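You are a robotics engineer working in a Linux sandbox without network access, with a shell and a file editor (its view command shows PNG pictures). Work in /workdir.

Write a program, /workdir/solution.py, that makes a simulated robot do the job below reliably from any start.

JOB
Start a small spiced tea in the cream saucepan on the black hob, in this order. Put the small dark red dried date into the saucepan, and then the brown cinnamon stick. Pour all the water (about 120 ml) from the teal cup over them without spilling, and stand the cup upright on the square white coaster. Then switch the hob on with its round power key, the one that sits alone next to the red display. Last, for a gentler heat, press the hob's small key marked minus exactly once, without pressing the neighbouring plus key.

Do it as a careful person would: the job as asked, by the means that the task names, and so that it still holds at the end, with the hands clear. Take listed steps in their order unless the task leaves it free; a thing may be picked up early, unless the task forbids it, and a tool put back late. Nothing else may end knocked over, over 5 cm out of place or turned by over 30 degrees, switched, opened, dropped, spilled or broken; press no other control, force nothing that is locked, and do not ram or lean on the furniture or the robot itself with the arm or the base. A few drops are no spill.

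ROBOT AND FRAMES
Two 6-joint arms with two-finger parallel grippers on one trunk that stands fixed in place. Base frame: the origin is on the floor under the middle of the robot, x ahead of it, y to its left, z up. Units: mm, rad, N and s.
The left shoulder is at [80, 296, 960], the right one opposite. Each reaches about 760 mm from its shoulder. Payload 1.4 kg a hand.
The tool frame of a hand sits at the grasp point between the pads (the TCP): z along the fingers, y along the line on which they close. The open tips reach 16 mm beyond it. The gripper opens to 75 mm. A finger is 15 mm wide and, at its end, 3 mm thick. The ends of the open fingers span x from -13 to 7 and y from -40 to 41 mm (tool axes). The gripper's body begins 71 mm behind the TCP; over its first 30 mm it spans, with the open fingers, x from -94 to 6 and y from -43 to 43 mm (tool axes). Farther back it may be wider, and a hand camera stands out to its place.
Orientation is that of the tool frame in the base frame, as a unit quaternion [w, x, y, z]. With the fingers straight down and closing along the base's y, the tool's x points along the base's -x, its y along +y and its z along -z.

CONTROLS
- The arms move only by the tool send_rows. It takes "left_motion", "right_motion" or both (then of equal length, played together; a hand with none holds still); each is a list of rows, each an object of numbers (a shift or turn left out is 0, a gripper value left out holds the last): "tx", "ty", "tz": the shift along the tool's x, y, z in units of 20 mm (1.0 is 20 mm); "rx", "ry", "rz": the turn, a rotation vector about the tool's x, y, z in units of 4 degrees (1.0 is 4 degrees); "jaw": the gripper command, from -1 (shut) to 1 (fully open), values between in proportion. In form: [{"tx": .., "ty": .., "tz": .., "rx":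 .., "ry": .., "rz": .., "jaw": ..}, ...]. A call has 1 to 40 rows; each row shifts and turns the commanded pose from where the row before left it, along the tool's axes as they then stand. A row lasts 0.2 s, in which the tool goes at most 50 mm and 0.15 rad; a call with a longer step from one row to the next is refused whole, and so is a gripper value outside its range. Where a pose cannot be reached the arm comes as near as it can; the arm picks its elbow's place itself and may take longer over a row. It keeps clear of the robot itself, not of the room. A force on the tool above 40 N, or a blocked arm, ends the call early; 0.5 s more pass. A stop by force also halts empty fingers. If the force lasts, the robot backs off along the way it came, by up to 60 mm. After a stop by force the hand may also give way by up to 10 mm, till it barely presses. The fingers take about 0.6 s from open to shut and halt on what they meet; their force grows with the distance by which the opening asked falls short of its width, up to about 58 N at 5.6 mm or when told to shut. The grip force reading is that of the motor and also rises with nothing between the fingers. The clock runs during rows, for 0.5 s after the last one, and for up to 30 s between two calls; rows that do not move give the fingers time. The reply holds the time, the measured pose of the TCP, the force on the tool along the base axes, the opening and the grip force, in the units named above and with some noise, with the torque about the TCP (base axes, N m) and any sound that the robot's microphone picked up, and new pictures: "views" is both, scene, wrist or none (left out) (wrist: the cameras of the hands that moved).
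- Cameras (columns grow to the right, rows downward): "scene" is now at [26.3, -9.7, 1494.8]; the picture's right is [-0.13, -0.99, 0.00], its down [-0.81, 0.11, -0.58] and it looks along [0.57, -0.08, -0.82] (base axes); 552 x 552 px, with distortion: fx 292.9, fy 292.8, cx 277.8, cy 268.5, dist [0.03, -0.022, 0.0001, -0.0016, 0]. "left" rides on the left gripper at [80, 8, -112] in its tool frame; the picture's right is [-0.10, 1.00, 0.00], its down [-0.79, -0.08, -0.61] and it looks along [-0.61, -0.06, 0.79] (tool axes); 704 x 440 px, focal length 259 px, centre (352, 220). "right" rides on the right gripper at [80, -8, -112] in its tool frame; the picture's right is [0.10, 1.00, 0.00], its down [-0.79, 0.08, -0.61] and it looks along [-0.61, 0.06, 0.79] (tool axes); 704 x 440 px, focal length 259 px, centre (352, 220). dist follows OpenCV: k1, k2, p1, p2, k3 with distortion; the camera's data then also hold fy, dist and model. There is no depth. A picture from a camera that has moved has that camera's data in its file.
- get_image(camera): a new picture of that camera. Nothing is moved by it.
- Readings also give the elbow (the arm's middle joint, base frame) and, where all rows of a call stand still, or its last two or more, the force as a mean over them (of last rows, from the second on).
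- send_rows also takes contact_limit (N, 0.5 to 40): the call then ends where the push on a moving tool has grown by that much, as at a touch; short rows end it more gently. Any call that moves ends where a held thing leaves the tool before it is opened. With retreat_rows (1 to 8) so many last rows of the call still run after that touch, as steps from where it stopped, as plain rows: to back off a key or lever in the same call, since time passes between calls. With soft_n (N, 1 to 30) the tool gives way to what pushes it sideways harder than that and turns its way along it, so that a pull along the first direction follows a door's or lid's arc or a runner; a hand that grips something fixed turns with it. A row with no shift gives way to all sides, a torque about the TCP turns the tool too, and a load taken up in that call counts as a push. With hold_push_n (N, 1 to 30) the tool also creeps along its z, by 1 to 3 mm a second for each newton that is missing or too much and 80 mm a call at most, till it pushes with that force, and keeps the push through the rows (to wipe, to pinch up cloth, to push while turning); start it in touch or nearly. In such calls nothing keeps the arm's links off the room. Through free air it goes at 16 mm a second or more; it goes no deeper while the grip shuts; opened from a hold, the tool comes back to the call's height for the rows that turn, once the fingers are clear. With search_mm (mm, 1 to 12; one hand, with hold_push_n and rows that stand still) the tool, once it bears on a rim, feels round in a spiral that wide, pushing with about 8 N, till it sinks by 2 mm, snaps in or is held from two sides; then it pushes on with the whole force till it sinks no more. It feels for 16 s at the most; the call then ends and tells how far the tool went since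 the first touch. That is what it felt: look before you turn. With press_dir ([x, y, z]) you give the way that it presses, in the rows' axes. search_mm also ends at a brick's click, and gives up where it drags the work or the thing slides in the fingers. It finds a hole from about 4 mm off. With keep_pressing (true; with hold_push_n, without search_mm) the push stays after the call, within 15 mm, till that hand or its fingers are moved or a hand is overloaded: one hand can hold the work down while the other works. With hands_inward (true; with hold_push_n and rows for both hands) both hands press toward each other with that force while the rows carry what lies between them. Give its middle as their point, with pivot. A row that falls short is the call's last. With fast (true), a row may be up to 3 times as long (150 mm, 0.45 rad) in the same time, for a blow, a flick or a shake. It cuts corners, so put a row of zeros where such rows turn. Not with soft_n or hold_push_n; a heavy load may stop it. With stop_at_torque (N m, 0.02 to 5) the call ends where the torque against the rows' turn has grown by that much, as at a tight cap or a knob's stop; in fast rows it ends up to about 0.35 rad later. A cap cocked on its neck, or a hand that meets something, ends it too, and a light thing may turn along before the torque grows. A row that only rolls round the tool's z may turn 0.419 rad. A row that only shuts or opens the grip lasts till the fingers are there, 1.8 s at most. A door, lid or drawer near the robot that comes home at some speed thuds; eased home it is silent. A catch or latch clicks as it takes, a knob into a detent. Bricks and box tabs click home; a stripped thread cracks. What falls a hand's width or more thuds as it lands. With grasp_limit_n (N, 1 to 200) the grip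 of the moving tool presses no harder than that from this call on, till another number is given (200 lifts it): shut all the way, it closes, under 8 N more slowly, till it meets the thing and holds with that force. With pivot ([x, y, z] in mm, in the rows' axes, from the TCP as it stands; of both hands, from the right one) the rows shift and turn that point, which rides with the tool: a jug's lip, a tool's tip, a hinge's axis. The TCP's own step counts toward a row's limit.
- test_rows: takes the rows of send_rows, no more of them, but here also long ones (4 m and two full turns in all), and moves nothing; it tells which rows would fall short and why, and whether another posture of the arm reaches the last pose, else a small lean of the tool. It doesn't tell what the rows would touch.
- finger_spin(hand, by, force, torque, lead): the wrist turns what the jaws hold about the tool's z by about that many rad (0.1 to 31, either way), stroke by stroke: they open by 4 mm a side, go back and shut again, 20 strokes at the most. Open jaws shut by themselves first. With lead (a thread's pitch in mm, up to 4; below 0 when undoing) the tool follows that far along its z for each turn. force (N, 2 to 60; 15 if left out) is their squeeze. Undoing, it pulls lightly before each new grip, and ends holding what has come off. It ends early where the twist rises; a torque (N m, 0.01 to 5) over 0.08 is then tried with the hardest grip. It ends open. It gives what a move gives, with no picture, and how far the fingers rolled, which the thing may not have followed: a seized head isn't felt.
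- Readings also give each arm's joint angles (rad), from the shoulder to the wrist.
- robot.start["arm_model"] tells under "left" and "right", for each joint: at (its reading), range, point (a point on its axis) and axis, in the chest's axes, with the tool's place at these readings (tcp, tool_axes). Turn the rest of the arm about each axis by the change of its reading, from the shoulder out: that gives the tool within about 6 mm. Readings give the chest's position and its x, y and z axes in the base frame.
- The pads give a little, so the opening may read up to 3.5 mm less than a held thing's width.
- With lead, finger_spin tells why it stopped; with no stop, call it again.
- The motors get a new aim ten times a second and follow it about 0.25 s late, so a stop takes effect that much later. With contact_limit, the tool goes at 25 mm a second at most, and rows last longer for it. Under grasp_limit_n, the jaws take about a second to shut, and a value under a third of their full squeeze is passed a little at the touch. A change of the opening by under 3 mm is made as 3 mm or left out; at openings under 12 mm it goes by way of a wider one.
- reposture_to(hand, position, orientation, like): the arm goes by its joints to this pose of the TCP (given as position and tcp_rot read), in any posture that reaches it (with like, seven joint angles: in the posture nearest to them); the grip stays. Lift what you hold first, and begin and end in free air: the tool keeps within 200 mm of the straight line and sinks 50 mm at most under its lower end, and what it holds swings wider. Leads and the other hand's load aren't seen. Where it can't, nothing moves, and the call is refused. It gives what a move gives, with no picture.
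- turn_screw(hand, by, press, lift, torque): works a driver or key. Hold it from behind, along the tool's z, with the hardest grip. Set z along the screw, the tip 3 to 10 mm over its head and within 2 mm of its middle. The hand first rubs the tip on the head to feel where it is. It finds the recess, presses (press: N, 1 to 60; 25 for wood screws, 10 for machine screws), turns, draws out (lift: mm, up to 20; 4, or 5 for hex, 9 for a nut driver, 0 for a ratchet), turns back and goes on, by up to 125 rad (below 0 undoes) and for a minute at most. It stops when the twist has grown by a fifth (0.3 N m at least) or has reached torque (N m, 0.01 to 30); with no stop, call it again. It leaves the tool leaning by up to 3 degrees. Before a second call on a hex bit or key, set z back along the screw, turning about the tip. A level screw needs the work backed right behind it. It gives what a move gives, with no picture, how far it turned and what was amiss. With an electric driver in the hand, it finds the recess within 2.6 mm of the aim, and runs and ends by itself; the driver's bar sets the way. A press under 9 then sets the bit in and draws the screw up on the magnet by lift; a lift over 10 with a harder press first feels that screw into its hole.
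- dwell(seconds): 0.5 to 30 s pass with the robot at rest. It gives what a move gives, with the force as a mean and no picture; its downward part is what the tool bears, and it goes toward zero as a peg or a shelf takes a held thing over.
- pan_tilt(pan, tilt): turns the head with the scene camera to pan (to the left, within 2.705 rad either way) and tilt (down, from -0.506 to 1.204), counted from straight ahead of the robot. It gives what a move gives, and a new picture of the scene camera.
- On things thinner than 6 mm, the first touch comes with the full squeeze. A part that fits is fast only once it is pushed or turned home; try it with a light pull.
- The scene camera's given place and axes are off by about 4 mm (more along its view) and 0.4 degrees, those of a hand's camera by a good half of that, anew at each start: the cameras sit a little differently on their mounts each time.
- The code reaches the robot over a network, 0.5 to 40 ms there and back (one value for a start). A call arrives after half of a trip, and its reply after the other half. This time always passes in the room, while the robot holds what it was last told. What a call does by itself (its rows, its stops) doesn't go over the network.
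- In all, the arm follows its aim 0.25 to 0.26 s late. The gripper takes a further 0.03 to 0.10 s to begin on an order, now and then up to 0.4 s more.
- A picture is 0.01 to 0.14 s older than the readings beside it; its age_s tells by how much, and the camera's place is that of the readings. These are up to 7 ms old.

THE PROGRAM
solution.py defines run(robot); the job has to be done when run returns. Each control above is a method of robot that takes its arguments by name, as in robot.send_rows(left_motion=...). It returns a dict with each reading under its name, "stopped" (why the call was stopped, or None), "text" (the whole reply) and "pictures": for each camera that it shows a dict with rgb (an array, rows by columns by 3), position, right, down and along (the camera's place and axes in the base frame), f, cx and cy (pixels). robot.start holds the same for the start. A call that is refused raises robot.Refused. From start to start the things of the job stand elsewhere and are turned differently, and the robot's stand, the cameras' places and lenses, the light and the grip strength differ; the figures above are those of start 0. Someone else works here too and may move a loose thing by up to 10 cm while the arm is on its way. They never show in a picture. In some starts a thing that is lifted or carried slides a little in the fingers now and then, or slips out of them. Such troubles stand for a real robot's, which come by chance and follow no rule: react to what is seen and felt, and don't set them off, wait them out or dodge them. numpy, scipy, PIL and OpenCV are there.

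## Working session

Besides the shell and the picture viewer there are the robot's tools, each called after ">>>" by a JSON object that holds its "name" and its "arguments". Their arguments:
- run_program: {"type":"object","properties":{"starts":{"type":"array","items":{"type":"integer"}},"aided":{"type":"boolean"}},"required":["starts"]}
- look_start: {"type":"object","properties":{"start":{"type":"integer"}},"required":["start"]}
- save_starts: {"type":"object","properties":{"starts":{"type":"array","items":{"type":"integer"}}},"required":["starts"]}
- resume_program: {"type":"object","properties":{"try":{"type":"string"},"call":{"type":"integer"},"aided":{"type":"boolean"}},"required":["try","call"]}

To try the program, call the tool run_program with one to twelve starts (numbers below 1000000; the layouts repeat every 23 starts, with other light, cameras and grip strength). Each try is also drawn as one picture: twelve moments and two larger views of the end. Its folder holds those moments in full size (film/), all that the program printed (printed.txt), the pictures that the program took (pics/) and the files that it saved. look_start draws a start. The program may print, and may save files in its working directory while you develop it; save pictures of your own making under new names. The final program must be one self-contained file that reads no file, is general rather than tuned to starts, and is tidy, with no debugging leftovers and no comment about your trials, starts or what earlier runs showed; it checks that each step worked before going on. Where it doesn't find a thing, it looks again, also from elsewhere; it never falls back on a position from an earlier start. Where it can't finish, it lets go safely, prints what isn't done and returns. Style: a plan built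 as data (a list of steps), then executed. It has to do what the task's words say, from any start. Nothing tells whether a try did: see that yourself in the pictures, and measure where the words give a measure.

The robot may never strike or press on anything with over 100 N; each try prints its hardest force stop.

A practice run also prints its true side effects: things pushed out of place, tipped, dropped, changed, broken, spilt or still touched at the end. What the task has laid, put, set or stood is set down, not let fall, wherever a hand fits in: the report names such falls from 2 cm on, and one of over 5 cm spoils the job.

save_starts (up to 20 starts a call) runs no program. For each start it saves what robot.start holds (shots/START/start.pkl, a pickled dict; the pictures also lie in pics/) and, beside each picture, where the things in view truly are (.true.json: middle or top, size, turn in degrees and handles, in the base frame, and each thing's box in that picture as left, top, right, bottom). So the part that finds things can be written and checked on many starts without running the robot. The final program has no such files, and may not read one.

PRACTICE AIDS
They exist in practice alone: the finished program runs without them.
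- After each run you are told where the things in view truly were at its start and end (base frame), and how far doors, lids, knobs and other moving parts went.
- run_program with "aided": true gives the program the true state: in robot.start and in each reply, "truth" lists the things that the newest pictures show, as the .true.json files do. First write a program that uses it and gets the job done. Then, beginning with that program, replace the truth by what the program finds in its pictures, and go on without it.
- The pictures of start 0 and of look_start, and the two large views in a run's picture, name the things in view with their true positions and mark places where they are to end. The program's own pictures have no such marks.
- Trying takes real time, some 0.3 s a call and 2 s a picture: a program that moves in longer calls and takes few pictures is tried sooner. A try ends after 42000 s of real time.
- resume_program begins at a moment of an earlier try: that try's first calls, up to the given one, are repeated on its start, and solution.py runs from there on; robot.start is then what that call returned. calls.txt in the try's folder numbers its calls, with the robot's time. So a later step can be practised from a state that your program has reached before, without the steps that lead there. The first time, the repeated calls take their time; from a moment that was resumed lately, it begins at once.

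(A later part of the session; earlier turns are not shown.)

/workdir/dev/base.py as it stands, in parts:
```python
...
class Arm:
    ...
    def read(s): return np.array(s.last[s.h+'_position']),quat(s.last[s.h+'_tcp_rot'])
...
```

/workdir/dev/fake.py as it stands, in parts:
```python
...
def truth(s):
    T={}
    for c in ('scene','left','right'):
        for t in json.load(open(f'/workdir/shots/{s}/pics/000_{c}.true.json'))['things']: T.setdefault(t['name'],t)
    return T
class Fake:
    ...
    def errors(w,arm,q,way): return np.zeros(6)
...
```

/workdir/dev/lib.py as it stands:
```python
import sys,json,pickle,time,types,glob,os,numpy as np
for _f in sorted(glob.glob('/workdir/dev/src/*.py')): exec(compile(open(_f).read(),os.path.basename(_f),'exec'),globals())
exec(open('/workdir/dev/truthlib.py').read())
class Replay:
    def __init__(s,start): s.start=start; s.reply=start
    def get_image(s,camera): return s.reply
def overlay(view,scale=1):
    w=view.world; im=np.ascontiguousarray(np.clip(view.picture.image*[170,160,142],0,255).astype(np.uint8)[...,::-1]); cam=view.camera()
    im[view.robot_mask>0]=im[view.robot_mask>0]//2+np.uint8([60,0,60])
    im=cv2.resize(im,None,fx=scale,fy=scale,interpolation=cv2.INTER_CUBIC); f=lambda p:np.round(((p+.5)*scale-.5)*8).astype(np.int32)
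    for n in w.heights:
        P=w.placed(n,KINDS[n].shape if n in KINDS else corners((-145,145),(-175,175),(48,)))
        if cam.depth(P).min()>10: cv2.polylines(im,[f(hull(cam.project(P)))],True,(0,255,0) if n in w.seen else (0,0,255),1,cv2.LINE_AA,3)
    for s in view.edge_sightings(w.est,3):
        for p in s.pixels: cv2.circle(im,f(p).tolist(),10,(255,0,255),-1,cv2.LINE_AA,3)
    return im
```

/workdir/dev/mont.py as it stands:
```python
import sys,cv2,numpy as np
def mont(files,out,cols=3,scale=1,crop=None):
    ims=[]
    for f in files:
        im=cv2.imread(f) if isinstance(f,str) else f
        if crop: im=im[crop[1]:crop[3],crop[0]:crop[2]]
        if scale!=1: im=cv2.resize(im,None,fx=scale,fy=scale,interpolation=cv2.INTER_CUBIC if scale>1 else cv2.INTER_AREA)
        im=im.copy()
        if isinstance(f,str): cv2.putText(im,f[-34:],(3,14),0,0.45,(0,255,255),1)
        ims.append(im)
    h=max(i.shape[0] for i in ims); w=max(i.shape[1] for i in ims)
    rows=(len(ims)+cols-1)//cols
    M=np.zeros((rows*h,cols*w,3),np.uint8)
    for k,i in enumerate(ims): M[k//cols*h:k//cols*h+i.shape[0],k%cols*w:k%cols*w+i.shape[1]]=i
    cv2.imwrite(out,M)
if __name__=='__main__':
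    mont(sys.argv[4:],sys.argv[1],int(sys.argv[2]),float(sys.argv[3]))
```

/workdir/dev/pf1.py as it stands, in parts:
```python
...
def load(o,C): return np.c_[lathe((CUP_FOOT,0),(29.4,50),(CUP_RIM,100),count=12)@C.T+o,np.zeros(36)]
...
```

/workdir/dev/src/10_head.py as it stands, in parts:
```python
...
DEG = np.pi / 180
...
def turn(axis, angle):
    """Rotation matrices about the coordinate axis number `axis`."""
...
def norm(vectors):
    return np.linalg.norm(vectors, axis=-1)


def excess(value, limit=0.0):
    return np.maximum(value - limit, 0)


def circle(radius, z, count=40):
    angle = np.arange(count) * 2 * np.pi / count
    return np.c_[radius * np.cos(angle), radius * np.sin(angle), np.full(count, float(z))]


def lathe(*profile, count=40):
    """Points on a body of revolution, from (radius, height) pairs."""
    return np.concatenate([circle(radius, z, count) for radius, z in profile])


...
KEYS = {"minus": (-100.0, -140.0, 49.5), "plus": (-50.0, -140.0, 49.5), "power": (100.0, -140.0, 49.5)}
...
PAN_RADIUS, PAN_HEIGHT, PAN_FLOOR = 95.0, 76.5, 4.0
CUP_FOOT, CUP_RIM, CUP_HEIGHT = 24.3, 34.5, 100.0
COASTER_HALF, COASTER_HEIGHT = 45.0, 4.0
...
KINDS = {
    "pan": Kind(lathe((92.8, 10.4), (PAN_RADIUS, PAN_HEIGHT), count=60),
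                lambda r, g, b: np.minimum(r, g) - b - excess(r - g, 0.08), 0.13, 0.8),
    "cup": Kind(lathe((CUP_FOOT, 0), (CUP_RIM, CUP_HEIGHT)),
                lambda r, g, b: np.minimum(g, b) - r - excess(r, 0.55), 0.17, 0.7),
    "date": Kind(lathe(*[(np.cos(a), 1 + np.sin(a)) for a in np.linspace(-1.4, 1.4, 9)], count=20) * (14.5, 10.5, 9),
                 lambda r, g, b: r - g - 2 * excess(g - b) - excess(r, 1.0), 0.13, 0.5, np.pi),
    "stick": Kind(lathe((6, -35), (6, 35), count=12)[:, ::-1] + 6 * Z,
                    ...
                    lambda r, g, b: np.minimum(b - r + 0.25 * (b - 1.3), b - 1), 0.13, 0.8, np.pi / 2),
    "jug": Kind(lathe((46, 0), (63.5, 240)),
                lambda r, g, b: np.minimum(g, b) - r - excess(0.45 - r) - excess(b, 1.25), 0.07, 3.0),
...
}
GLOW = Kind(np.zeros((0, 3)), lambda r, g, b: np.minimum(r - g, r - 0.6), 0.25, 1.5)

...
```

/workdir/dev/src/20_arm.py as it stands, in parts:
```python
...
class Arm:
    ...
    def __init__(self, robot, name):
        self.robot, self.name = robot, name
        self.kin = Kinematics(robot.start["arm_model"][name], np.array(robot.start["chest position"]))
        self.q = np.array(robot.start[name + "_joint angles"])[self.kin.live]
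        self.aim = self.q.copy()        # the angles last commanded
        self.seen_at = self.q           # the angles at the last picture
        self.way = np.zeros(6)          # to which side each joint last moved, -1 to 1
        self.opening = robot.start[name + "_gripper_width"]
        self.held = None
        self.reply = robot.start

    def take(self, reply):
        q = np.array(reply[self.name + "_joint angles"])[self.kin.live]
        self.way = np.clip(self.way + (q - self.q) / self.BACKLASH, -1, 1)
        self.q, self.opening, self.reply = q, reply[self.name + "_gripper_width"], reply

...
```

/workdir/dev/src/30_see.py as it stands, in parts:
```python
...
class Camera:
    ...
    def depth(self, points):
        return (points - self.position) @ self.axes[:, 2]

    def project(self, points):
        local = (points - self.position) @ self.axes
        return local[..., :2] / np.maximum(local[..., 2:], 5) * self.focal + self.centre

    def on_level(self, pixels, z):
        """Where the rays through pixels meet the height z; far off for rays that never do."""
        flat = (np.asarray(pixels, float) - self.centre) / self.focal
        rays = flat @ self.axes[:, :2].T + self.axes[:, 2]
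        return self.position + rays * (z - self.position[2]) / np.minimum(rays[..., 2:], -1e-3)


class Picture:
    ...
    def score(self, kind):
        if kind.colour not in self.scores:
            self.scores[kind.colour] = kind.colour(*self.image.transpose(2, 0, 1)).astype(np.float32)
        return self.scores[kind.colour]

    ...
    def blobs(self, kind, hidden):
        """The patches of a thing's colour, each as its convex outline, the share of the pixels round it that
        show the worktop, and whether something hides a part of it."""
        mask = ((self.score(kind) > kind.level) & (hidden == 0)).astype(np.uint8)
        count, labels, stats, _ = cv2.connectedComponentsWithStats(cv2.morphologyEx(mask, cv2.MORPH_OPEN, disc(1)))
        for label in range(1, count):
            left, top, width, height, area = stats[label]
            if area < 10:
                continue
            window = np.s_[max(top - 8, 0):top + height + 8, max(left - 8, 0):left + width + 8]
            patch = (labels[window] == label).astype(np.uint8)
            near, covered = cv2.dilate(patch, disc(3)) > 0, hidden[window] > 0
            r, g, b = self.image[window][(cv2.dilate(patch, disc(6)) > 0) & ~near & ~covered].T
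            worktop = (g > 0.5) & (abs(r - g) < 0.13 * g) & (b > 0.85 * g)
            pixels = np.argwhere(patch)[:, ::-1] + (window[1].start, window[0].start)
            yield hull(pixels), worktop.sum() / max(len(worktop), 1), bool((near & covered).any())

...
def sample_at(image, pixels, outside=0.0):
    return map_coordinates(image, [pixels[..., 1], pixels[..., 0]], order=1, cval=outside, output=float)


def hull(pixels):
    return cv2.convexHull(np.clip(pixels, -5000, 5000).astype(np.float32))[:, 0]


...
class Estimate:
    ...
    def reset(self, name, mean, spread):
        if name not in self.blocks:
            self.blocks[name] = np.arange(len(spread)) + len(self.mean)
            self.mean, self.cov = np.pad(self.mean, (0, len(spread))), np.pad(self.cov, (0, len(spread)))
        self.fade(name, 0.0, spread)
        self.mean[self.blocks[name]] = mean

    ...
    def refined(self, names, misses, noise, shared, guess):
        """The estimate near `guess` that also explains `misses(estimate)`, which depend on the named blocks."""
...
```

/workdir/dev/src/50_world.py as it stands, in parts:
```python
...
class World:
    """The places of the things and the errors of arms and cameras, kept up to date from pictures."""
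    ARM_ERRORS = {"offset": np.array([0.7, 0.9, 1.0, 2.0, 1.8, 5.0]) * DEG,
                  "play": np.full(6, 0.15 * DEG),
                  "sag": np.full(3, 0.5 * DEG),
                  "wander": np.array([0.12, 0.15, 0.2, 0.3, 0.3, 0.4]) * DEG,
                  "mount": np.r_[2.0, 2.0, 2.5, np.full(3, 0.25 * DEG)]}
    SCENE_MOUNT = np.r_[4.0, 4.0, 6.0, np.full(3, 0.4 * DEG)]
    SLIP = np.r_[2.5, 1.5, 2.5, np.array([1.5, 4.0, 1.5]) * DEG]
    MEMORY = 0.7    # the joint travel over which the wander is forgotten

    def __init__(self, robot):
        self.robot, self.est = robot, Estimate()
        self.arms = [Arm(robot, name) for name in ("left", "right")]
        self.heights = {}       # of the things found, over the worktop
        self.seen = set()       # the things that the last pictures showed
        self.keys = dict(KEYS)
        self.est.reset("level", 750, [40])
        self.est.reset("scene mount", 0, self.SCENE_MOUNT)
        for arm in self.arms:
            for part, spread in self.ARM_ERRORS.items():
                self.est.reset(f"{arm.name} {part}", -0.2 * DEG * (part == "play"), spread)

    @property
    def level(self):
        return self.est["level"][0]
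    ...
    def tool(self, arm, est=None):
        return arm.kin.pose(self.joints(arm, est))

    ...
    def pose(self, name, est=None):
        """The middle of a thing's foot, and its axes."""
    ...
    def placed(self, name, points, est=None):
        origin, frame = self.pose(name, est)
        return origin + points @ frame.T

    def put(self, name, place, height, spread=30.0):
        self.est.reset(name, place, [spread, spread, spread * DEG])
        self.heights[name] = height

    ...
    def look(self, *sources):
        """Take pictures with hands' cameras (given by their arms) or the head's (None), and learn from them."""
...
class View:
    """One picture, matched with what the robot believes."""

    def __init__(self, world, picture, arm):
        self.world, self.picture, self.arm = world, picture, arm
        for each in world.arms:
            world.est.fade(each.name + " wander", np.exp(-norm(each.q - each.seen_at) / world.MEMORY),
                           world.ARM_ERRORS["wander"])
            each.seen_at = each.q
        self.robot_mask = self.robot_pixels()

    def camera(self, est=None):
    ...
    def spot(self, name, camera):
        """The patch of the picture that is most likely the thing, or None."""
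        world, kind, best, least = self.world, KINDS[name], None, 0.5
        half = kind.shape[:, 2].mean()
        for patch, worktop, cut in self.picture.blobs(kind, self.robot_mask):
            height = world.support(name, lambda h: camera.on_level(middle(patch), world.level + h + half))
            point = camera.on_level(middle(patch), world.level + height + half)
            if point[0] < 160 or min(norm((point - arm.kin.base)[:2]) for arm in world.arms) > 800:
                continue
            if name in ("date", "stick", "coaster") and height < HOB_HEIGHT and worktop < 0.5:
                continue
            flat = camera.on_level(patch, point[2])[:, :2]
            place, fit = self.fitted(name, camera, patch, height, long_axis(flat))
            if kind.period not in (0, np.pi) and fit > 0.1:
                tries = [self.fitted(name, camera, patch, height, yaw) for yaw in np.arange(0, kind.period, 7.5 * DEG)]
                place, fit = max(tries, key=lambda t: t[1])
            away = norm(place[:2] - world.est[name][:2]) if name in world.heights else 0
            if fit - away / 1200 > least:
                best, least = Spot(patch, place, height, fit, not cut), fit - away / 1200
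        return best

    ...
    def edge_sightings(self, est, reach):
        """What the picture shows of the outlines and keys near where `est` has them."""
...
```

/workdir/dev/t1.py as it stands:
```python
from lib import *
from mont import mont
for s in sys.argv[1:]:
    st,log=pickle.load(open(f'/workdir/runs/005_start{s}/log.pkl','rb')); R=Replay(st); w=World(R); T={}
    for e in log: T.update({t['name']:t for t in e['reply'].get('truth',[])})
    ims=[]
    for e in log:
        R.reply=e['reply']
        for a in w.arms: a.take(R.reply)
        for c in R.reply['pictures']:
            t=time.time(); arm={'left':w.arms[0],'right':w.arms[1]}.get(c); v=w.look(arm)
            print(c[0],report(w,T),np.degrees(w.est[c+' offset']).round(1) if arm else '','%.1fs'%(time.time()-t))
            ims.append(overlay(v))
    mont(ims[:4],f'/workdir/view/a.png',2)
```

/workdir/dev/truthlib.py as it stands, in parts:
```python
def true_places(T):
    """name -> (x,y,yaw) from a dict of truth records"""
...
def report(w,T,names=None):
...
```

View /workdir/view/a.png

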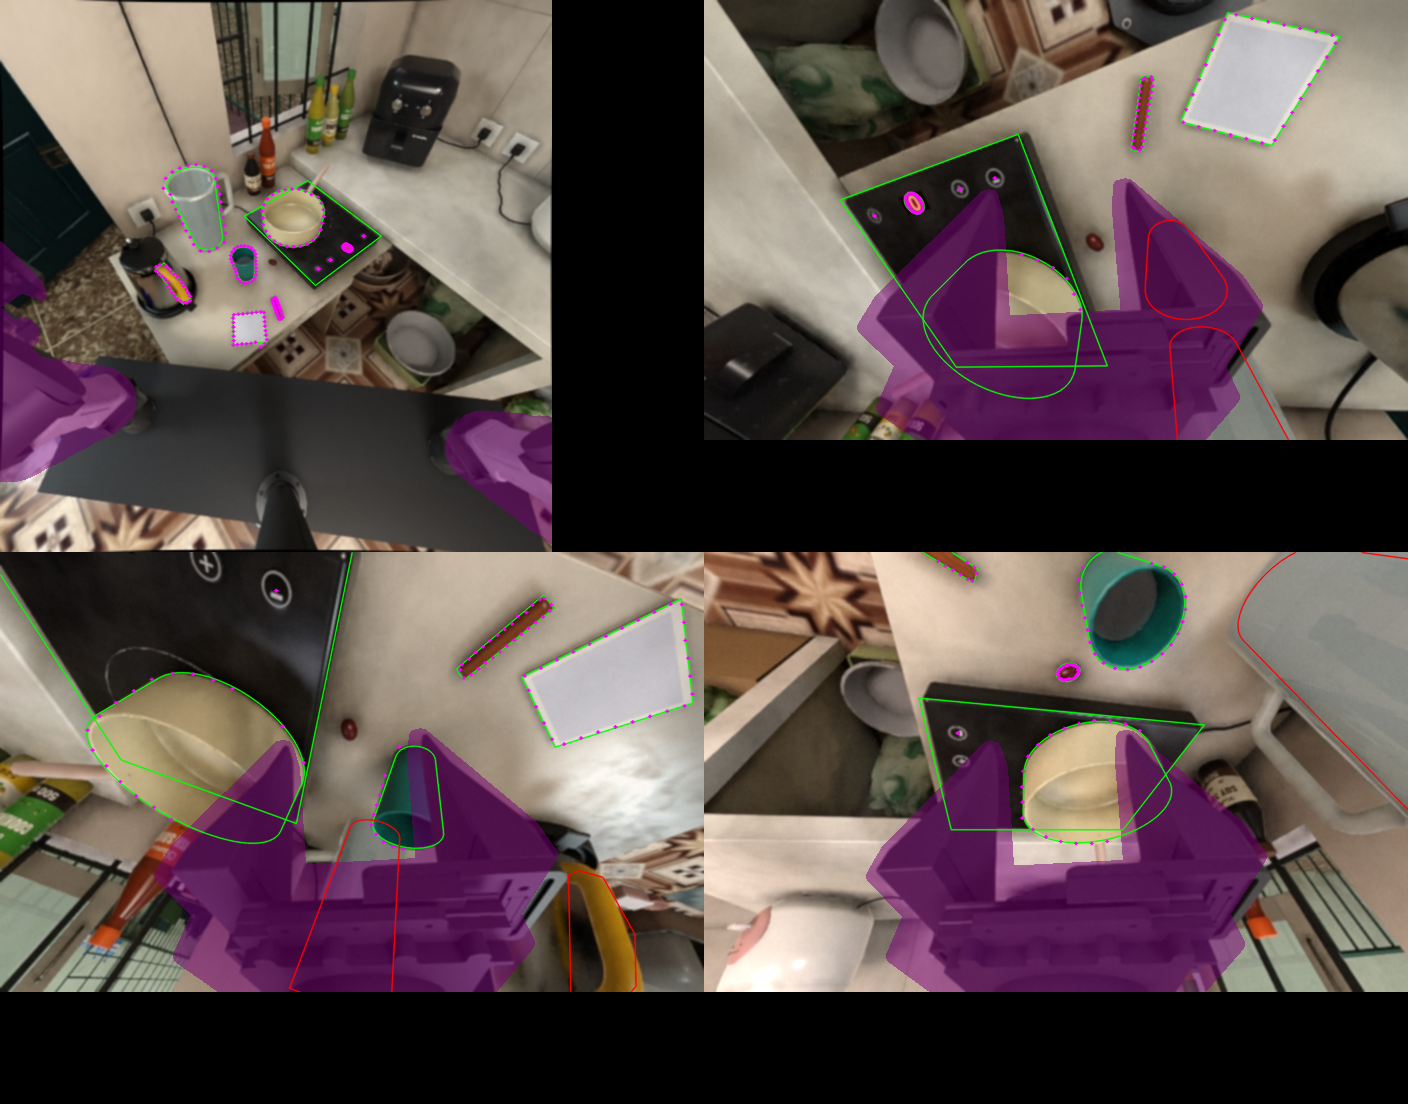

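```bash
cd /workdir; python3 - <<'E'
p='dev/src/50_world.py'; s=open(p).read()
s=s.replace('''            flat = camera.on_level(patch, point[2])[:, :2]
''','''            if name in ("date", "stick") and ("hob" not in world.heights
                                              or norm(point - world.placed("hob", DISPLAY)) < 30):
                continue
            flat = camera.on_level(patch, point[2])[:, :2]
''')
s=s.replace('''            if fit - away / 1200 > least:
''','''            if fit - away / 1200 > least and away < self.FARTHEST_MOVE:
''')
s=s.replace('''    """One picture, matched with what the robot believes."""
''','''    """One picture, matched with what the robot believes."""
    FARTHEST_MOVE = 150
''')
open(p,'w').write(s)
E
cat > dev/t2.py <<'E'
from lib import *
from collections import defaultdict
D=defaultdict(list)
for s in (3,1,22):
    st,log=pickle.load(open(f'/workdir/runs/005_start{s}/log.pkl','rb')); R=Replay(st); w=World(R); T={}
    for e in log: T.update({t['name']:t for t in e['reply'].get('truth',[])})
    w.est.reset('level',740,[.2])
    for n,p in true_places(T).items(): w.put(n,p,48. if n=='pan' else 0.,.4 if n not in('jug','kettle') else 30)
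    for e in log:
        R.reply=e['reply']
        for a in w.arms: a.take(R.reply)
        for c in R.reply['pictures']:
            arm={'left':w.arms[0],'right':w.arms[1]}.get(c); v=w.look(arm); cam=v.camera()
            for g in v.edge_sightings(w.est,3):
                P=w.placed(g.name,g.points); m=-((cam.project(P)-g.pixels)*g.normals).sum(1)
                if len(m)>14 or g.name=='hob': D[g.name,c=='scene'].append((np.median(m),np.median(m)*cam.depth(P).mean()/cam.focal[0],np.std(m),np.median(abs(m-np.median(m)))))
                if g.name=='hob': D['key%d'%g.points[0,0],c=='scene'].append(np.r_[((cam.on_level(g.pixels[0],P[0,2])-P[0])@w.pose('hob')[1])[:2],0,0])
    print(s,report(w,T))
    for a in w.arms: print('  ',*[(k,np.round(w.est[a.name+' '+k]/(DEG if k!='mount' else [1,1,1,DEG,DEG,DEG]),1).tolist()) for k in('offset','play','sag','mount')])
for k in sorted(D): print(k,len(D[k]),np.median(D[k],0).round(2),np.std(D[k],0).round(2))
E
cd dev; python3 t2.py; for s in 3 1 22; do python3 t1.py $s | sed -n '1p;4p;$p'; done
```

```text
3 z+0.0 dat 1,1/-5 sti 0,0/1 cup -0,-1 coa -0,-0/1 pan? -0,-0 ket? 8,-4/-6 jug? 2,-1 hob 1,0/0
   ('offset', [0.1, 0.2, 0.3, 0.4, 2.1, 8.1]) ('play', [-0.2, -0.1, -0.2, -0.1, -0.1, -0.1]) ('sag', [-0.1, -0.2, 0.1]) ('mount', [-1.4, -1.0, -1.1, -0.3, -0.2, -0.1])
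   ('offset', [0.0, -0.7, 1.4, -1.1, 0.2, -0.0]) ('play', [-0.1, -0.1, -0.2, -0.2, -0.1, -0.1]) ('sag', [0.3, -0.1, 0.1]) ('mount', [0.8, -0.6, -1.9, -0.1, 0.1, 0.0])
1 z-0.0 dat 0,1/-1 sti 0,1/-0 cup -0,-1 coa? -0,0/-0 pan? -1,-0 ket? 7,-3/-5 jug? -2,-2 hob 0,0/-0
   ('offset', [-1.0, 2.5, -3.9, 5.4, -1.1, -8.9]) ('play', [-0.2, -0.2, 0.0, -0.1, -0.1, -0.0]) ('sag', [-0.8, 0.7, 0.2]) ('mount', [0.7, -0.3, -0.2, 0.1, 0.2, 0.1])
   ('offset', [-0.4, 0.7, -0.5, 1.6, 1.6, 5.7]) ('play', [-0.2, -0.1, -0.2, -0.2, -0.1, -0.1]) ('sag', [0.1, -0.0, 0.0]) ('mount', [0.0, -2.3, 0.2, 0.0, 0.0, 0.0])
22 z+0.0 dat 1,2/6 sti 2,2/-0 cup -1,-0 coa? -1,-0/0 pan? 0,-0 ket? 7,-3/-5 jug? -3,-3 hob 0,0/-0
   ('offset', [-0.9, 1.5, -1.3, 3.3, 2.1, 3.7]) ('play', [-0.2, -0.2, -0.1, -0.1, -0.0, -0.1]) ('sag', [-0.5, 0.4, -0.3]) ('mount', [-3.7, -0.1, 3.2, 0.1, 0.2, 0.3])
   ('offset', [0.9, -2.9, 4.3, -4.8, 0.1, 2.9]) ('play', [-0.0, -0.1, -0.2, -0.1, -0.2, -0.1]) ('sag', [0.6, 0.0, 0.0]) ('mount', [-0.5, -0.4, -2.9, -0.0, 0.1, 0.1])
('coaster', False) 32 [-0.23 -0.28  0.34  0.22] [0.26 0.26 0.36 0.16]
('coaster', True) 3 [-0.23 -0.65  0.6   0.16] [0.04 0.13 0.34 0.03]
('cup', False) 59 [1.87 2.22 0.86 0.54] [0.34 0.35 0.18 0.13]
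('cup', True) 3 [0.8  2.54 0.37 0.27] [0.04 0.05 0.03 0.07]
('date', False) 75 [-1.23 -1.49  0.45  0.3 ] [0.32 0.42 0.16 0.12]
('date', True) 3 [-0.95 -3.04  0.2   0.17] [0.16 0.41 0.06 0.04]
('hob', False) 130 [0.   0.   0.14 0.14] [0.36 0.43 0.27 0.27]
('hob', True) 9 [-0.12 -0.39  0.07  0.07] [0.09 0.31 0.06 0.06]
('jug', True) 3 [2.49 8.37 0.96 0.42] [0.17 0.32 0.16 0.02]
('kettle', True) 3 [0.08 0.21 1.   0.49] [0.19 0.47 0.06 0.06]
('key-100', False) 50 [-0.35  0.    0.    0.  ] [0.46 0.61 0.   0.  ]
('key-100', True) 3 [0.   0.35 0.   0.  ] [0.17 0.29 0.   0.  ]
('key-50', False) 48 [ 0. -0.  0.  0.] [0.45 0.56 0.   0.  ]
('key-50', True) 3 [0.71 0.71 0.   0.  ] [0.6  0.29 0.   0.  ]
('key100', False) 32 [1.41 0.   0.   0.  ] [1.39 0.49 0.   0.  ]
('key100', True) 3 [0.35 1.06 0.   0.  ] [0.58 0.58 0.   0.  ]
('pan', False) 26 [0.65 0.82 1.02 0.57] [0.67 0.87 0.25 0.17]
('pan', True) 3 [-0.09 -0.29  0.62  0.41] [0.09 0.31 0.09 0.03]
('stick', False) 73 [-0.38 -0.43  0.6   0.2 ] [0.22 0.26 0.17 0.09]
('stick', True) 3 [0.03 0.08 0.44 0.12] [0.08 0.27 0.06 0.07]
s z+10.1 date:NONE sti 5,-4/0 cup -1,-7 coa 3,-6/0 pan -1,-5 ket 9,-13/-6 jug -0,-10 hob 2,-3/0  0.2s
l z+4.8 dat? 46,-226/-64 sti 2,-2/-0 cup 1,-3 coa? 3,-3/1 pan 1,-3 ket? 10,-8/-6 jug? 3,-5 hob 3,-2/-0 [ 0.1 -0.  -0.4  0.6  1.9  8.2] 0.1s
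r z+4.2 dat 48,-224/-36 sti 2,0/1 cup 0,-0 coa 1,-1/1 pan? 1,2 ket? 7,-5/-6 jug? -0,-0 hob 3,3/1 [-0.  -0.3  0.2 -0.4  0.2 -0.7] 0.1s
s z+13.5 date:NONE stick:NONE cup -8,-5 coa -1,-3/-0 pan -11,-1 ket 2,-10/-5 jug -13,-10 hob:NONE  0.1s
l z+0.3 date:NONE stick:NONE cup -7,4 coa -3,3/0 pan? -8,5 ket? 2,-1/-5 jug? -10,0 hob:NONE [ 0.7  0.2 -0.1  3.2  1.7 -8.2] 0.1s
r z+1.1 dat -9,6/-1 sti -8,6/0 cup -10,4 coa -9,4/-0 pan? -12,6 ket? -2,0/-5 jug? -14,2 hob -9,7/0 [0.6 0.1 0.5 1.2 1.7 6.5] 0.1s
s z+8.9 date:NONE sti 7,-13/-0 cup 0,-16 coa 5,-14/-0 pan -0,-15 ket 10,-19/-5 jug -2,-21 hob 2,-12/-0  0.2s
l z+4.8 dat? 55,-239/-81 sti -0,-6/-1 cup -4,-9 coa? -1,-6/-0 pan -2,-8 ket? 6,-11/-6 jug? -6,-13 hob -4,-7/-0 [ 0.1  0.9 -0.6  2.7  2.3  3.5] 0.1s
r z+6.1 dat 61,-218/86 sti -2,11/2 cup -8,12 coa? -7,4/2 pan -2,16 ket? -5,4/-4 jug? -14,10 hob 0,16/2 [ 1.6 -1.9  1.6 -2.8 -0.2  2. ] 0.1s
```

```bash
cd /workdir/dev; cat > t3.py <<'E'
from lib import *
from mont import mont
from collections import defaultdict
D=defaultdict(list); ims=[]
for s in (3,1,22):
    st,log=pickle.load(open(f'/workdir/runs/005_start{s}/log.pkl','rb')); R=Replay(st); World.ARM_ERRORS['offset']=np.array([2,2.5,4,5,3,6])*DEG; w=World(R); T={}
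    for e in log: T.update({t['name']:t for t in e['reply'].get('truth',[])})
    w.est.reset('level',740,[.2]); k=0
    for n,p in true_places(T).items(): w.put(n,p,48. if n=='pan' else 0.,.4 if n not in('jug','kettle') else 30)
    E=defaultdict(list)
    for e in log:
        R.reply=e['reply']
        for a in w.arms: a.take(R.reply)
        for c in R.reply['pictures']:
            arm={'left':w.arms[0],'right':w.arms[1]}.get(c); v=w.look(arm); cam=v.camera()
            if arm: E[c].append(w.tool(arm)[0]-arm.kin.pose(arm.q)[0])
            for g in v.edge_sightings(w.est,3):
                P=w.placed(g.name,g.points); m=-((cam.project(P)-g.pixels)*g.normals).sum(1); sc=cam.depth(P)/cam.focal[0]
                if g.name in('cup','pan') and arm:
                    for z,a,b in zip(g.points[:,2],m,sc): D[g.name,int(round(z/20))].append((a,a*b))
                    if g.name=='cup' and len(m)>24 and k<2 and sc.mean()<1.1:
                        k+=1; u,vv=(cam.project(P).mean(0)*3).astype(int); im=cv2.copyMakeBorder(overlay(v,3),230,230,230,230,0); ims.append(im[vv:vv+460,u:u+460])
    for a in w.arms:
        q0=np.array(st[a.name+'_joint angles'])[a.kin.live]
        print(s,np.degrees(w.est[a.name+' offset']).round(1),'tcp err',np.mean(E[a.name][2:],0).round(1),np.std(E[a.name][2:],0).round(1),'at start',(a.kin.pose(q0+w.errors(a,q0,0))[0]-a.kin.pose(q0)[0]).round(1))
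for k in sorted(D): print(k,len(D[k]),np.median(D[k],0).round(2),np.std(D[k],0).round(2))
mont(ims[:6],'/workdir/view/a.png',3)
E
python3 t3.py
```

```text
3 [0.1 0.2 0.3 0.4 2.2 8.1] tcp err [-1.   2.1 -2.9] [4.4 2.5 1.2] at start [-1.7  0.  -2.3]
3 [ 0.  -0.8  1.7 -1.4  0.2 -0. ] tcp err [-0.8 -1.  -1.8] [0.7 1.3 1. ] at start [-2.4 -0.6 -2.4]
1 [-1.1  2.8 -4.3  5.9 -1.1 -8.9] tcp err [-0.1  8.7  0.9] [4.  3.9 3.3] at start [-1.  10.2  4.1]
1 [-0.4  0.8 -0.8  1.9  1.6  5.7] tcp err [ 1.8 -5.7 -5.1] [2.5 1.4 1.1] at start [-4.  -2.8 -0.3]
22 [-0.9  1.7 -1.7  3.7  2.1  3.7] tcp err [ 1.2 10.9 -7.5] [2.6 3.  2.3] at start [-6.2  9.8 -1.1]
22 [ 0.8 -3.6  5.9 -6.1 -0.   2.9] tcp err [-5.6  5.7  0.8] [1.9 1.9 2.1] at start [-2.6  7.2 -4.2]
('cup', 0) 370 [2.31 2.99] [0.9  1.05]
('cup', 1) 137 [2.8 3.6] [0.83 0.95]
('cup', 2) 157 [2.23 2.83] [0.69 0.63]
('cup', 3) 151 [1.74 2.09] [0.69 0.63]
('cup', 4) 180 [1.07 1.3 ] [0.55 0.55]
('cup', 5) 597 [1.56 1.63] [0.88 1.06]
('pan', 1) 391 [0.74 0.96] [1.06 1.36]
('pan', 2) 47 [1.77 1.99] [1.04 1.26]
('pan', 3) 51 [0.8  1.01] [1.6  2.01]
('pan', 4) 337 [0.4  0.53] [1.23 1.61]
```

View /workdir/view/a.png

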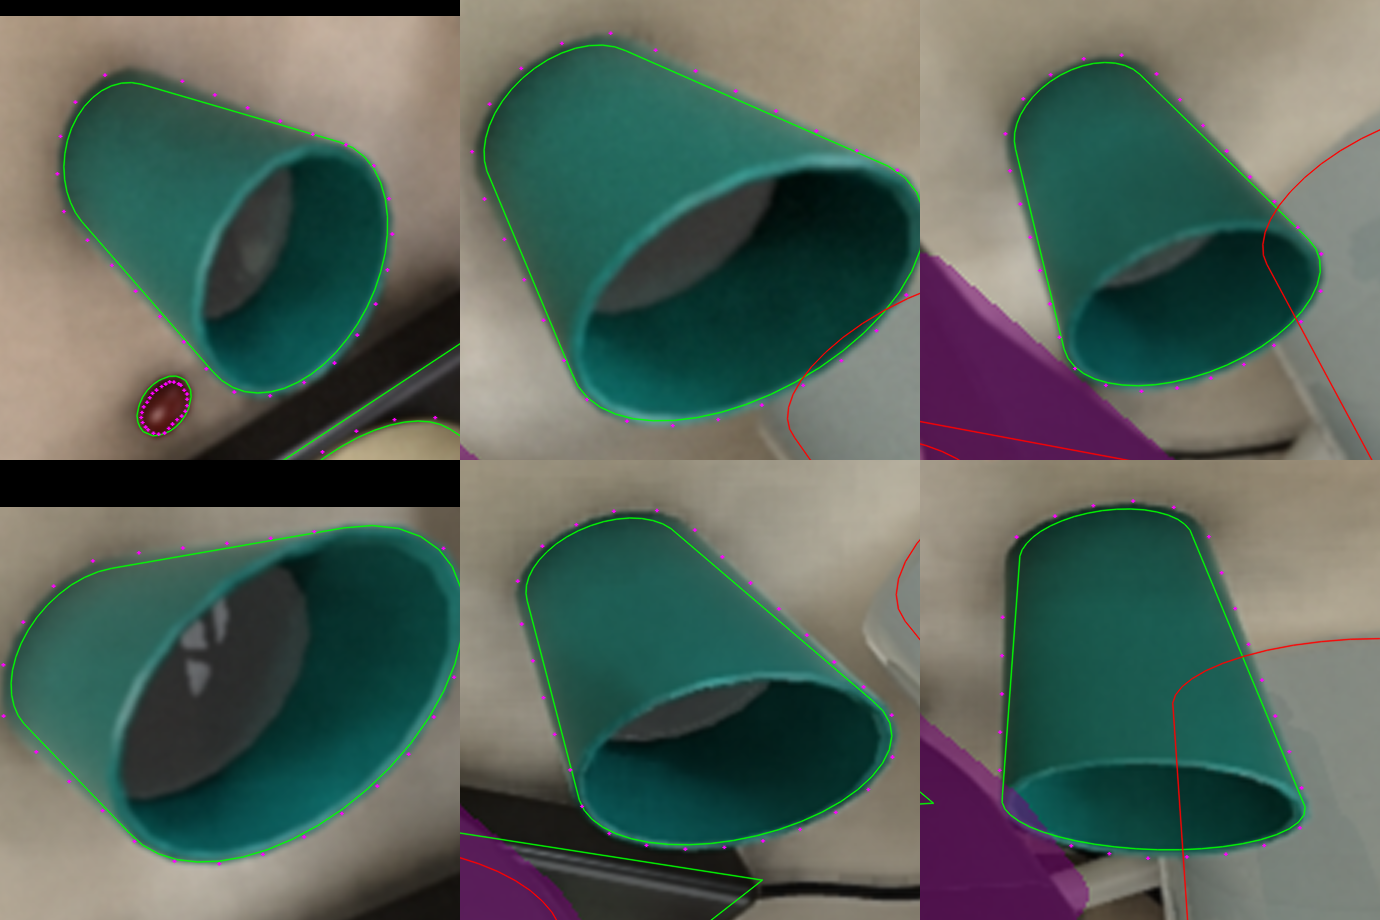

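```bash
cd /workdir; python3 - <<'E'
p='dev/src/10_head.py'; s=open(p).read()
s=s.replace("CUP_FOOT, CUP_RIM, CUP_HEIGHT = 24.3, 34.5, 100.0","CUP_FOOT, CUP_RIM, CUP_HEIGHT = 27.0, 35.0, 100.0")
s=s.replace("lathe((46, 0), (63.5, 240))","lathe((54, 0), (68, 240))")
s=s.replace("lambda r, g, b: r - g - 2 * excess(g - b) - excess(r, 1.0), 0.13,","lambda r, g, b: (r - g - 2 * excess(g - b) - excess(r, 1.0)) / (0.3 + g), 0.17,")
s=s.replace("lambda r, g, b: np.minimum(r - g, r - 0.6), 0.25, 1.5)","lambda r, g, b: np.minimum(r - g, r - 0.3), 0.25, 1.5)")
open(p,'w').write(s)
p='dev/src/30_see.py'; s=open(p).read()
s=s.replace("yield hull(pixels), worktop","yield hull(np.vstack(hull(pixels)[:, None] + circle(0.5, 0, 8)[:, :2])), worktop")
s=s.replace("if area < 10:","if area < 8:")
open(p,'w').write(s)
p='dev/src/50_world.py'; s=open(p).read()
s=s.replace("np.array([0.7, 0.9, 1.0, 2.0, 1.8, 5.0]) * DEG","np.array([1.5, 2.5, 4.0, 5.0, 2.5, 6.0]) * DEG")
s=s.replace('''(part == "play"), spread)
''','''(part == "play"), spread)
            self.est = self.est.refined([arm.name + " offset"], lambda e: self.tool(arm, e)[0] - arm.kin.pose(arm.q)[0],
                                        np.full(3, self.TCP_ERROR), 0, self.est)
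''').replace("    SCENE_MOUNT =","    TCP_ERROR = 7.0\n    SCENE_MOUNT =")
open(p,'w').write(s)
E
cd dev; cat > t4.py <<'E'
from lib import *
from mont import mont
from fake import truth
ims=[]
for s in range(40):
    st=pickle.load(open(f'/workdir/shots/{s}/start.pkl','rb')); w=World(Replay(st)); T=truth(s); v=w.look(None); cam=v.camera()
    out=[]
    for n,p in true_places(T).items():
        P=np.r_[p[:2],740+48*(n=='pan')]+(KINDS[n].shape if n in KINDS else np.array(list(KEYS.values())))@turn(2,p[2]).T
        vis=(sample_at(v.robot_mask,cam.project(P),1)==0).mean()
        if n not in w.heights:
            if vis>.8: out.append(n+':MISSED')
        else:
            e=norm(w.est[n][:2]-p[:2]); sp=v.spot(n,cam) if n in KINDS else None
            out.append('%s %s%.2f'%(n[:3],'WRONG%d(v%.1f) '%(e,vis) if e>22 else '',sp.fit if sp else 0))
    print(s,'z%+.0f'%(w.level-740),*out)
E
python3 t4.py
```

```text
0 z+3 dat 0.73 sti 0.75 cup 0.86 coa 0.96 pan 0.94 ket 0.89 hob 0.00
1 z+0 dat 0.64 sti 0.75 coa 0.94 pan 0.90 ket 0.82 hob 0.00
2 z+6 dat 0.66 sti 0.76 cup 0.96 coa 0.96 pan WRONG46(v1.0) 0.54 hob 0.00
3 z+6 dat 0.69 sti 0.75 cup 0.85 coa 0.95 pan 0.91 ket WRONG217(v0.8) 0.54 hob 0.00
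4 z-4 dat 0.88 sti 0.76 cup 0.88 coa 0.97 pan 0.91 ket 0.70 hob 0.00
5 z-6 dat 0.54 sti 0.67 coa 0.93 pan 0.92 ket WRONG207(v0.4) 0.76 hob 0.00
6 z+10 date:MISSED stick:MISSED coa WRONG680(v1.0) 0.50 pan:MISSED hob:MISSED
7 z-2 dat 0.82 sti 0.71 coa 0.84 pan 0.93 ket WRONG219(v0.8) 0.78 hob 0.00
8 z+3 dat 0.68 sti 0.76 coa 0.91 pan 0.92 ket 0.85 hob 0.00
9 z-6 dat 0.61 sti 0.73 cup 0.66 coa 0.85 pan 0.90 ket 0.91 hob 0.00
10 z-6 dat 0.87 sti 0.74 coa 0.95 pan 0.55 ket 0.87 hob 0.00
11 z-9 dat 0.65 sti 0.70 coa 0.93 pan 0.96 ket 0.73 hob 0.00
12 z+3 dat 0.76 sti 0.65 cup 0.62 coa 0.95 pan 0.92 ket 0.93 hob 0.00
13 z+1 dat 0.83 sti 0.74 coa 0.93 pan 0.89 ket 0.88 hob 0.00
14 z-10 dat 0.67 sti 0.76 coa 0.94 pan 0.61 ket 0.88 hob 0.00
15 z-6 dat 0.70 sti 0.70 coa 0.96 pan 0.90 ket 0.71 hob 0.00
16 z+3 dat 0.70 sti 0.73 cup 0.95 coa 0.96 pan 0.88 hob 0.00
17 z+22 date:MISSED stick:MISSED cup 0.92 coa WRONG614(v1.0) 0.56 ket 0.83 jug 0.94
18 z-2 dat 0.59 sti 0.75 coa 0.95 pan 0.85 ket 0.88 hob 0.00
19 z-1 dat 0.76 sti 0.71 coa 0.96 pan 0.63 ket WRONG178(v0.4) 0.83 hob 0.00
20 z-6 date:MISSED stick:MISSED coa 0.95 pan:MISSED ket WRONG205(v0.5) 0.67 hob:MISSED
21 z-8 dat 0.63 sti 0.71 coa 0.95 pan 0.93 ket WRONG212(v0.5) 0.77 hob 0.00
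22 z-2 dat 0.57 sti 0.77 coa 0.94 pan 0.90 ket WRONG216(v0.8) 0.62 hob 0.00
23 z+1 dat 0.55 sti 0.77 cup 0.87 coa 0.95 pan 0.94 ket WRONG129(v0.8) 0.65 hob 0.00
24 z-1 dat 0.70 sti 0.76 coa 0.83 pan 0.90 ket 0.84 hob 0.00
25 z-7 dat 0.72 sti 0.70 cup 0.96 coa 0.95 pan 0.90 hob 0.00
26 z-2 dat 0.80 sti 0.77 cup 0.75 coa 0.95 pan 0.90 ket 0.91 hob 0.00
27 z+5 dat 0.94 sti 0.75 cup 0.73 coa 0.97 pan 0.91 ket WRONG193(v0.8) 0.67 hob 0.00
28 z-10 dat 0.90 sti 0.71 coa 0.94 pan 0.92 ket WRONG180(v0.4) 0.70 hob 0.00
29 z-2 dat 0.87 sti 0.75 coa 0.95 pan 0.90 ket 0.86 hob 0.00
30 z-12 dat 0.79 sti 0.70 coa 0.81 pan 0.92 ket WRONG206(v0.8) 0.74 hob 0.00
31 z-4 dat 0.64 sti 0.75 cup 0.66 coa 0.92 pan 0.90 ket 0.84 hob 0.00
32 z+2 dat 0.81 sti 0.74 cup 0.53 coa 0.90 pan 0.64 ket 0.87 hob 0.00
33 z-7 dat 0.72 sti 0.69 coa 0.93 pan 0.92 ket WRONG202(v0.8) 0.66 hob 0.00
34 z-10 dat 0.58 sti 0.71 coa 0.96 pan 0.92 ket 0.70 hob 0.00
35 z+10 dat 0.64 sti 0.54 cup 0.56 coa 0.95 pan 0.55 ket 0.89 hob 0.00
36 z-4 dat 0.64 sti 0.54 coa 0.93 pan 0.93 ket 0.89 hob 0.00
37 z-5 dat 0.65 sti 0.73 coa 0.93 pan 0.90 ket WRONG125(v0.8) 0.71 hob 0.00
38 z-4 dat 0.79 sti 0.74 coa 0.93 pan 0.83 ket WRONG199(v0.5) 0.74 hob 0.00
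39 z+0 dat 0.69 sti 0.77 cup 0.93 coa 0.92 pan 0.89 hob 0.00
```

```bash
cd /workdir/dev; cat > t5.py <<'E'
from lib import *
from mont import mont
from fake import truth
ims=[]; name=sys.argv[1]
for s in map(int,sys.argv[2:]):
    st=pickle.load(open(f'/workdir/shots/{s}/start.pkl','rb')); w=World(Replay(st)); T=truth(s); v=w.look(None); cam=v.camera()
    p=true_places(T)[name]; u,vv=cam.project(np.r_[p[:2],800]).astype(int); H=70
    crop=lambda im:cv2.resize(cv2.copyMakeBorder(im,H,H,H,H,0)[vv:vv+2*H,u:u+2*H],None,fx=1.6,fy=1.6,interpolation=cv2.INTER_NEAREST)
    sc=v.picture.score(KINDS[name]); g=np.clip(sc/KINDS[name].level*64+64,0,255).astype(np.uint8); g=np.dstack([g,g,np.where(sc>KINDS[name].level,255,g).astype(np.uint8)])
    ims.append(np.vstack([crop(np.ascontiguousarray(st['pictures']['scene']['rgb'][...,::-1])),crop(g)]))
mont(ims,'/workdir/view/a.png',6)
E
python3 t5.py pan 6 20 2 10 14 0
```

```text
(no output)
```

View /workdir/view/a.png

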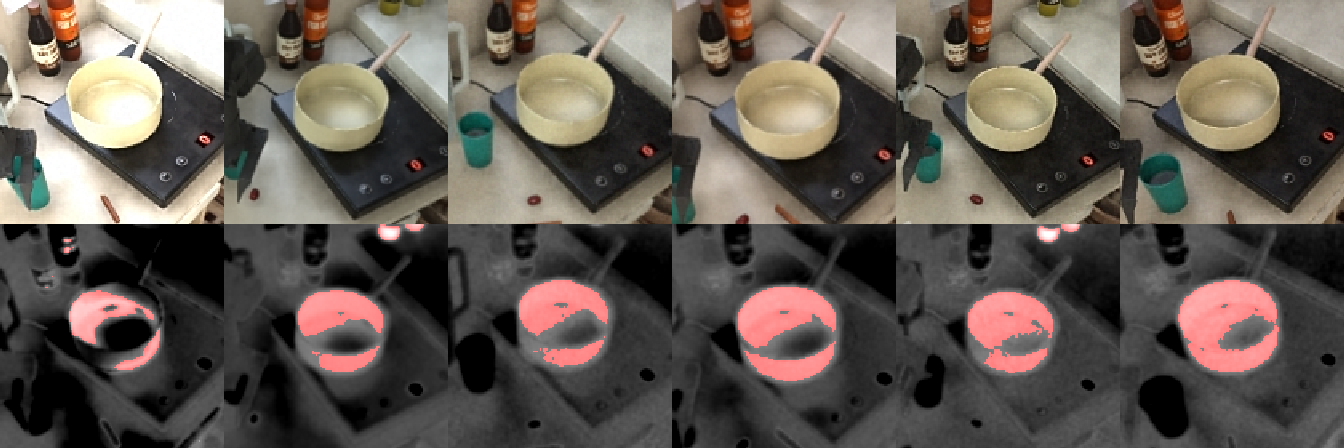

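```bash
cd /workdir/dev; python3 - <<'E'
import pickle,numpy as np,cv2
from mont import mont
L=[]
for s in range(40):
    st=pickle.load(open(f'/workdir/shots/{s}/start.pkl','rb'))
    for c,p in st['pictures'].items():
        im=p['rgb']; L.append((c,s,(im.min(2)>245).mean(),(im.max(2)>250).mean(),np.percentile(im[...,1],75),im))
for c in('scene','left','right'):
    A=sorted([l for l in L if l[0]==c],key=lambda l:-l[3]); print(c,[(l[1],round(l[2],2).item(),round(l[3],2).item()) for l in A[:6]],'p75',sorted(int(l[4]) for l in A)[::4])
A=sorted([l for l in L if l[0]=='scene'],key=lambda l:-l[3]); B=sorted([l for l in L if l[0]=='left'],key=lambda l:-l[3]); C=sorted([l for l in L if l[0]=='left'],key=lambda l:l[4])
mont([np.ascontiguousarray(l[5][100:440,40:440,::-1]) for l in A[:3]]+[cv2.resize(l[5][...,::-1],None,fx=.62,fy=.62,interpolation=cv2.INTER_AREA) for l in B[:3]],'/workdir/view/a.png',3)
E
```

```text
scene [(6, 0.2, 0.3), (33, 0.04, 0.07), (34, 0.03, 0.05), (38, 0.03, 0.05), (28, 0.03, 0.05), (13, 0.03, 0.04)] p75 [139, 147, 150, 156, 160, 161, 163, 164, 178, 186]
left [(39, 0.03, 0.18), (33, 0.01, 0.05), (15, 0.01, 0.04), (18, 0.0, 0.03), (0, 0.0, 0.03), (9, 0.0, 0.01)] p75 [128, 140, 147, 148, 151, 156, 160, 164, 174, 179]
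right [(38, 0.07, 0.16), (6, 0.0, 0.02), (30, 0.0, 0.02), (33, 0.0, 0.01), (28, 0.0, 0.01), (13, 0.0, 0.01)] p75 [111, 128, 132, 136, 142, 147, 151, 155, 165, 182]
```

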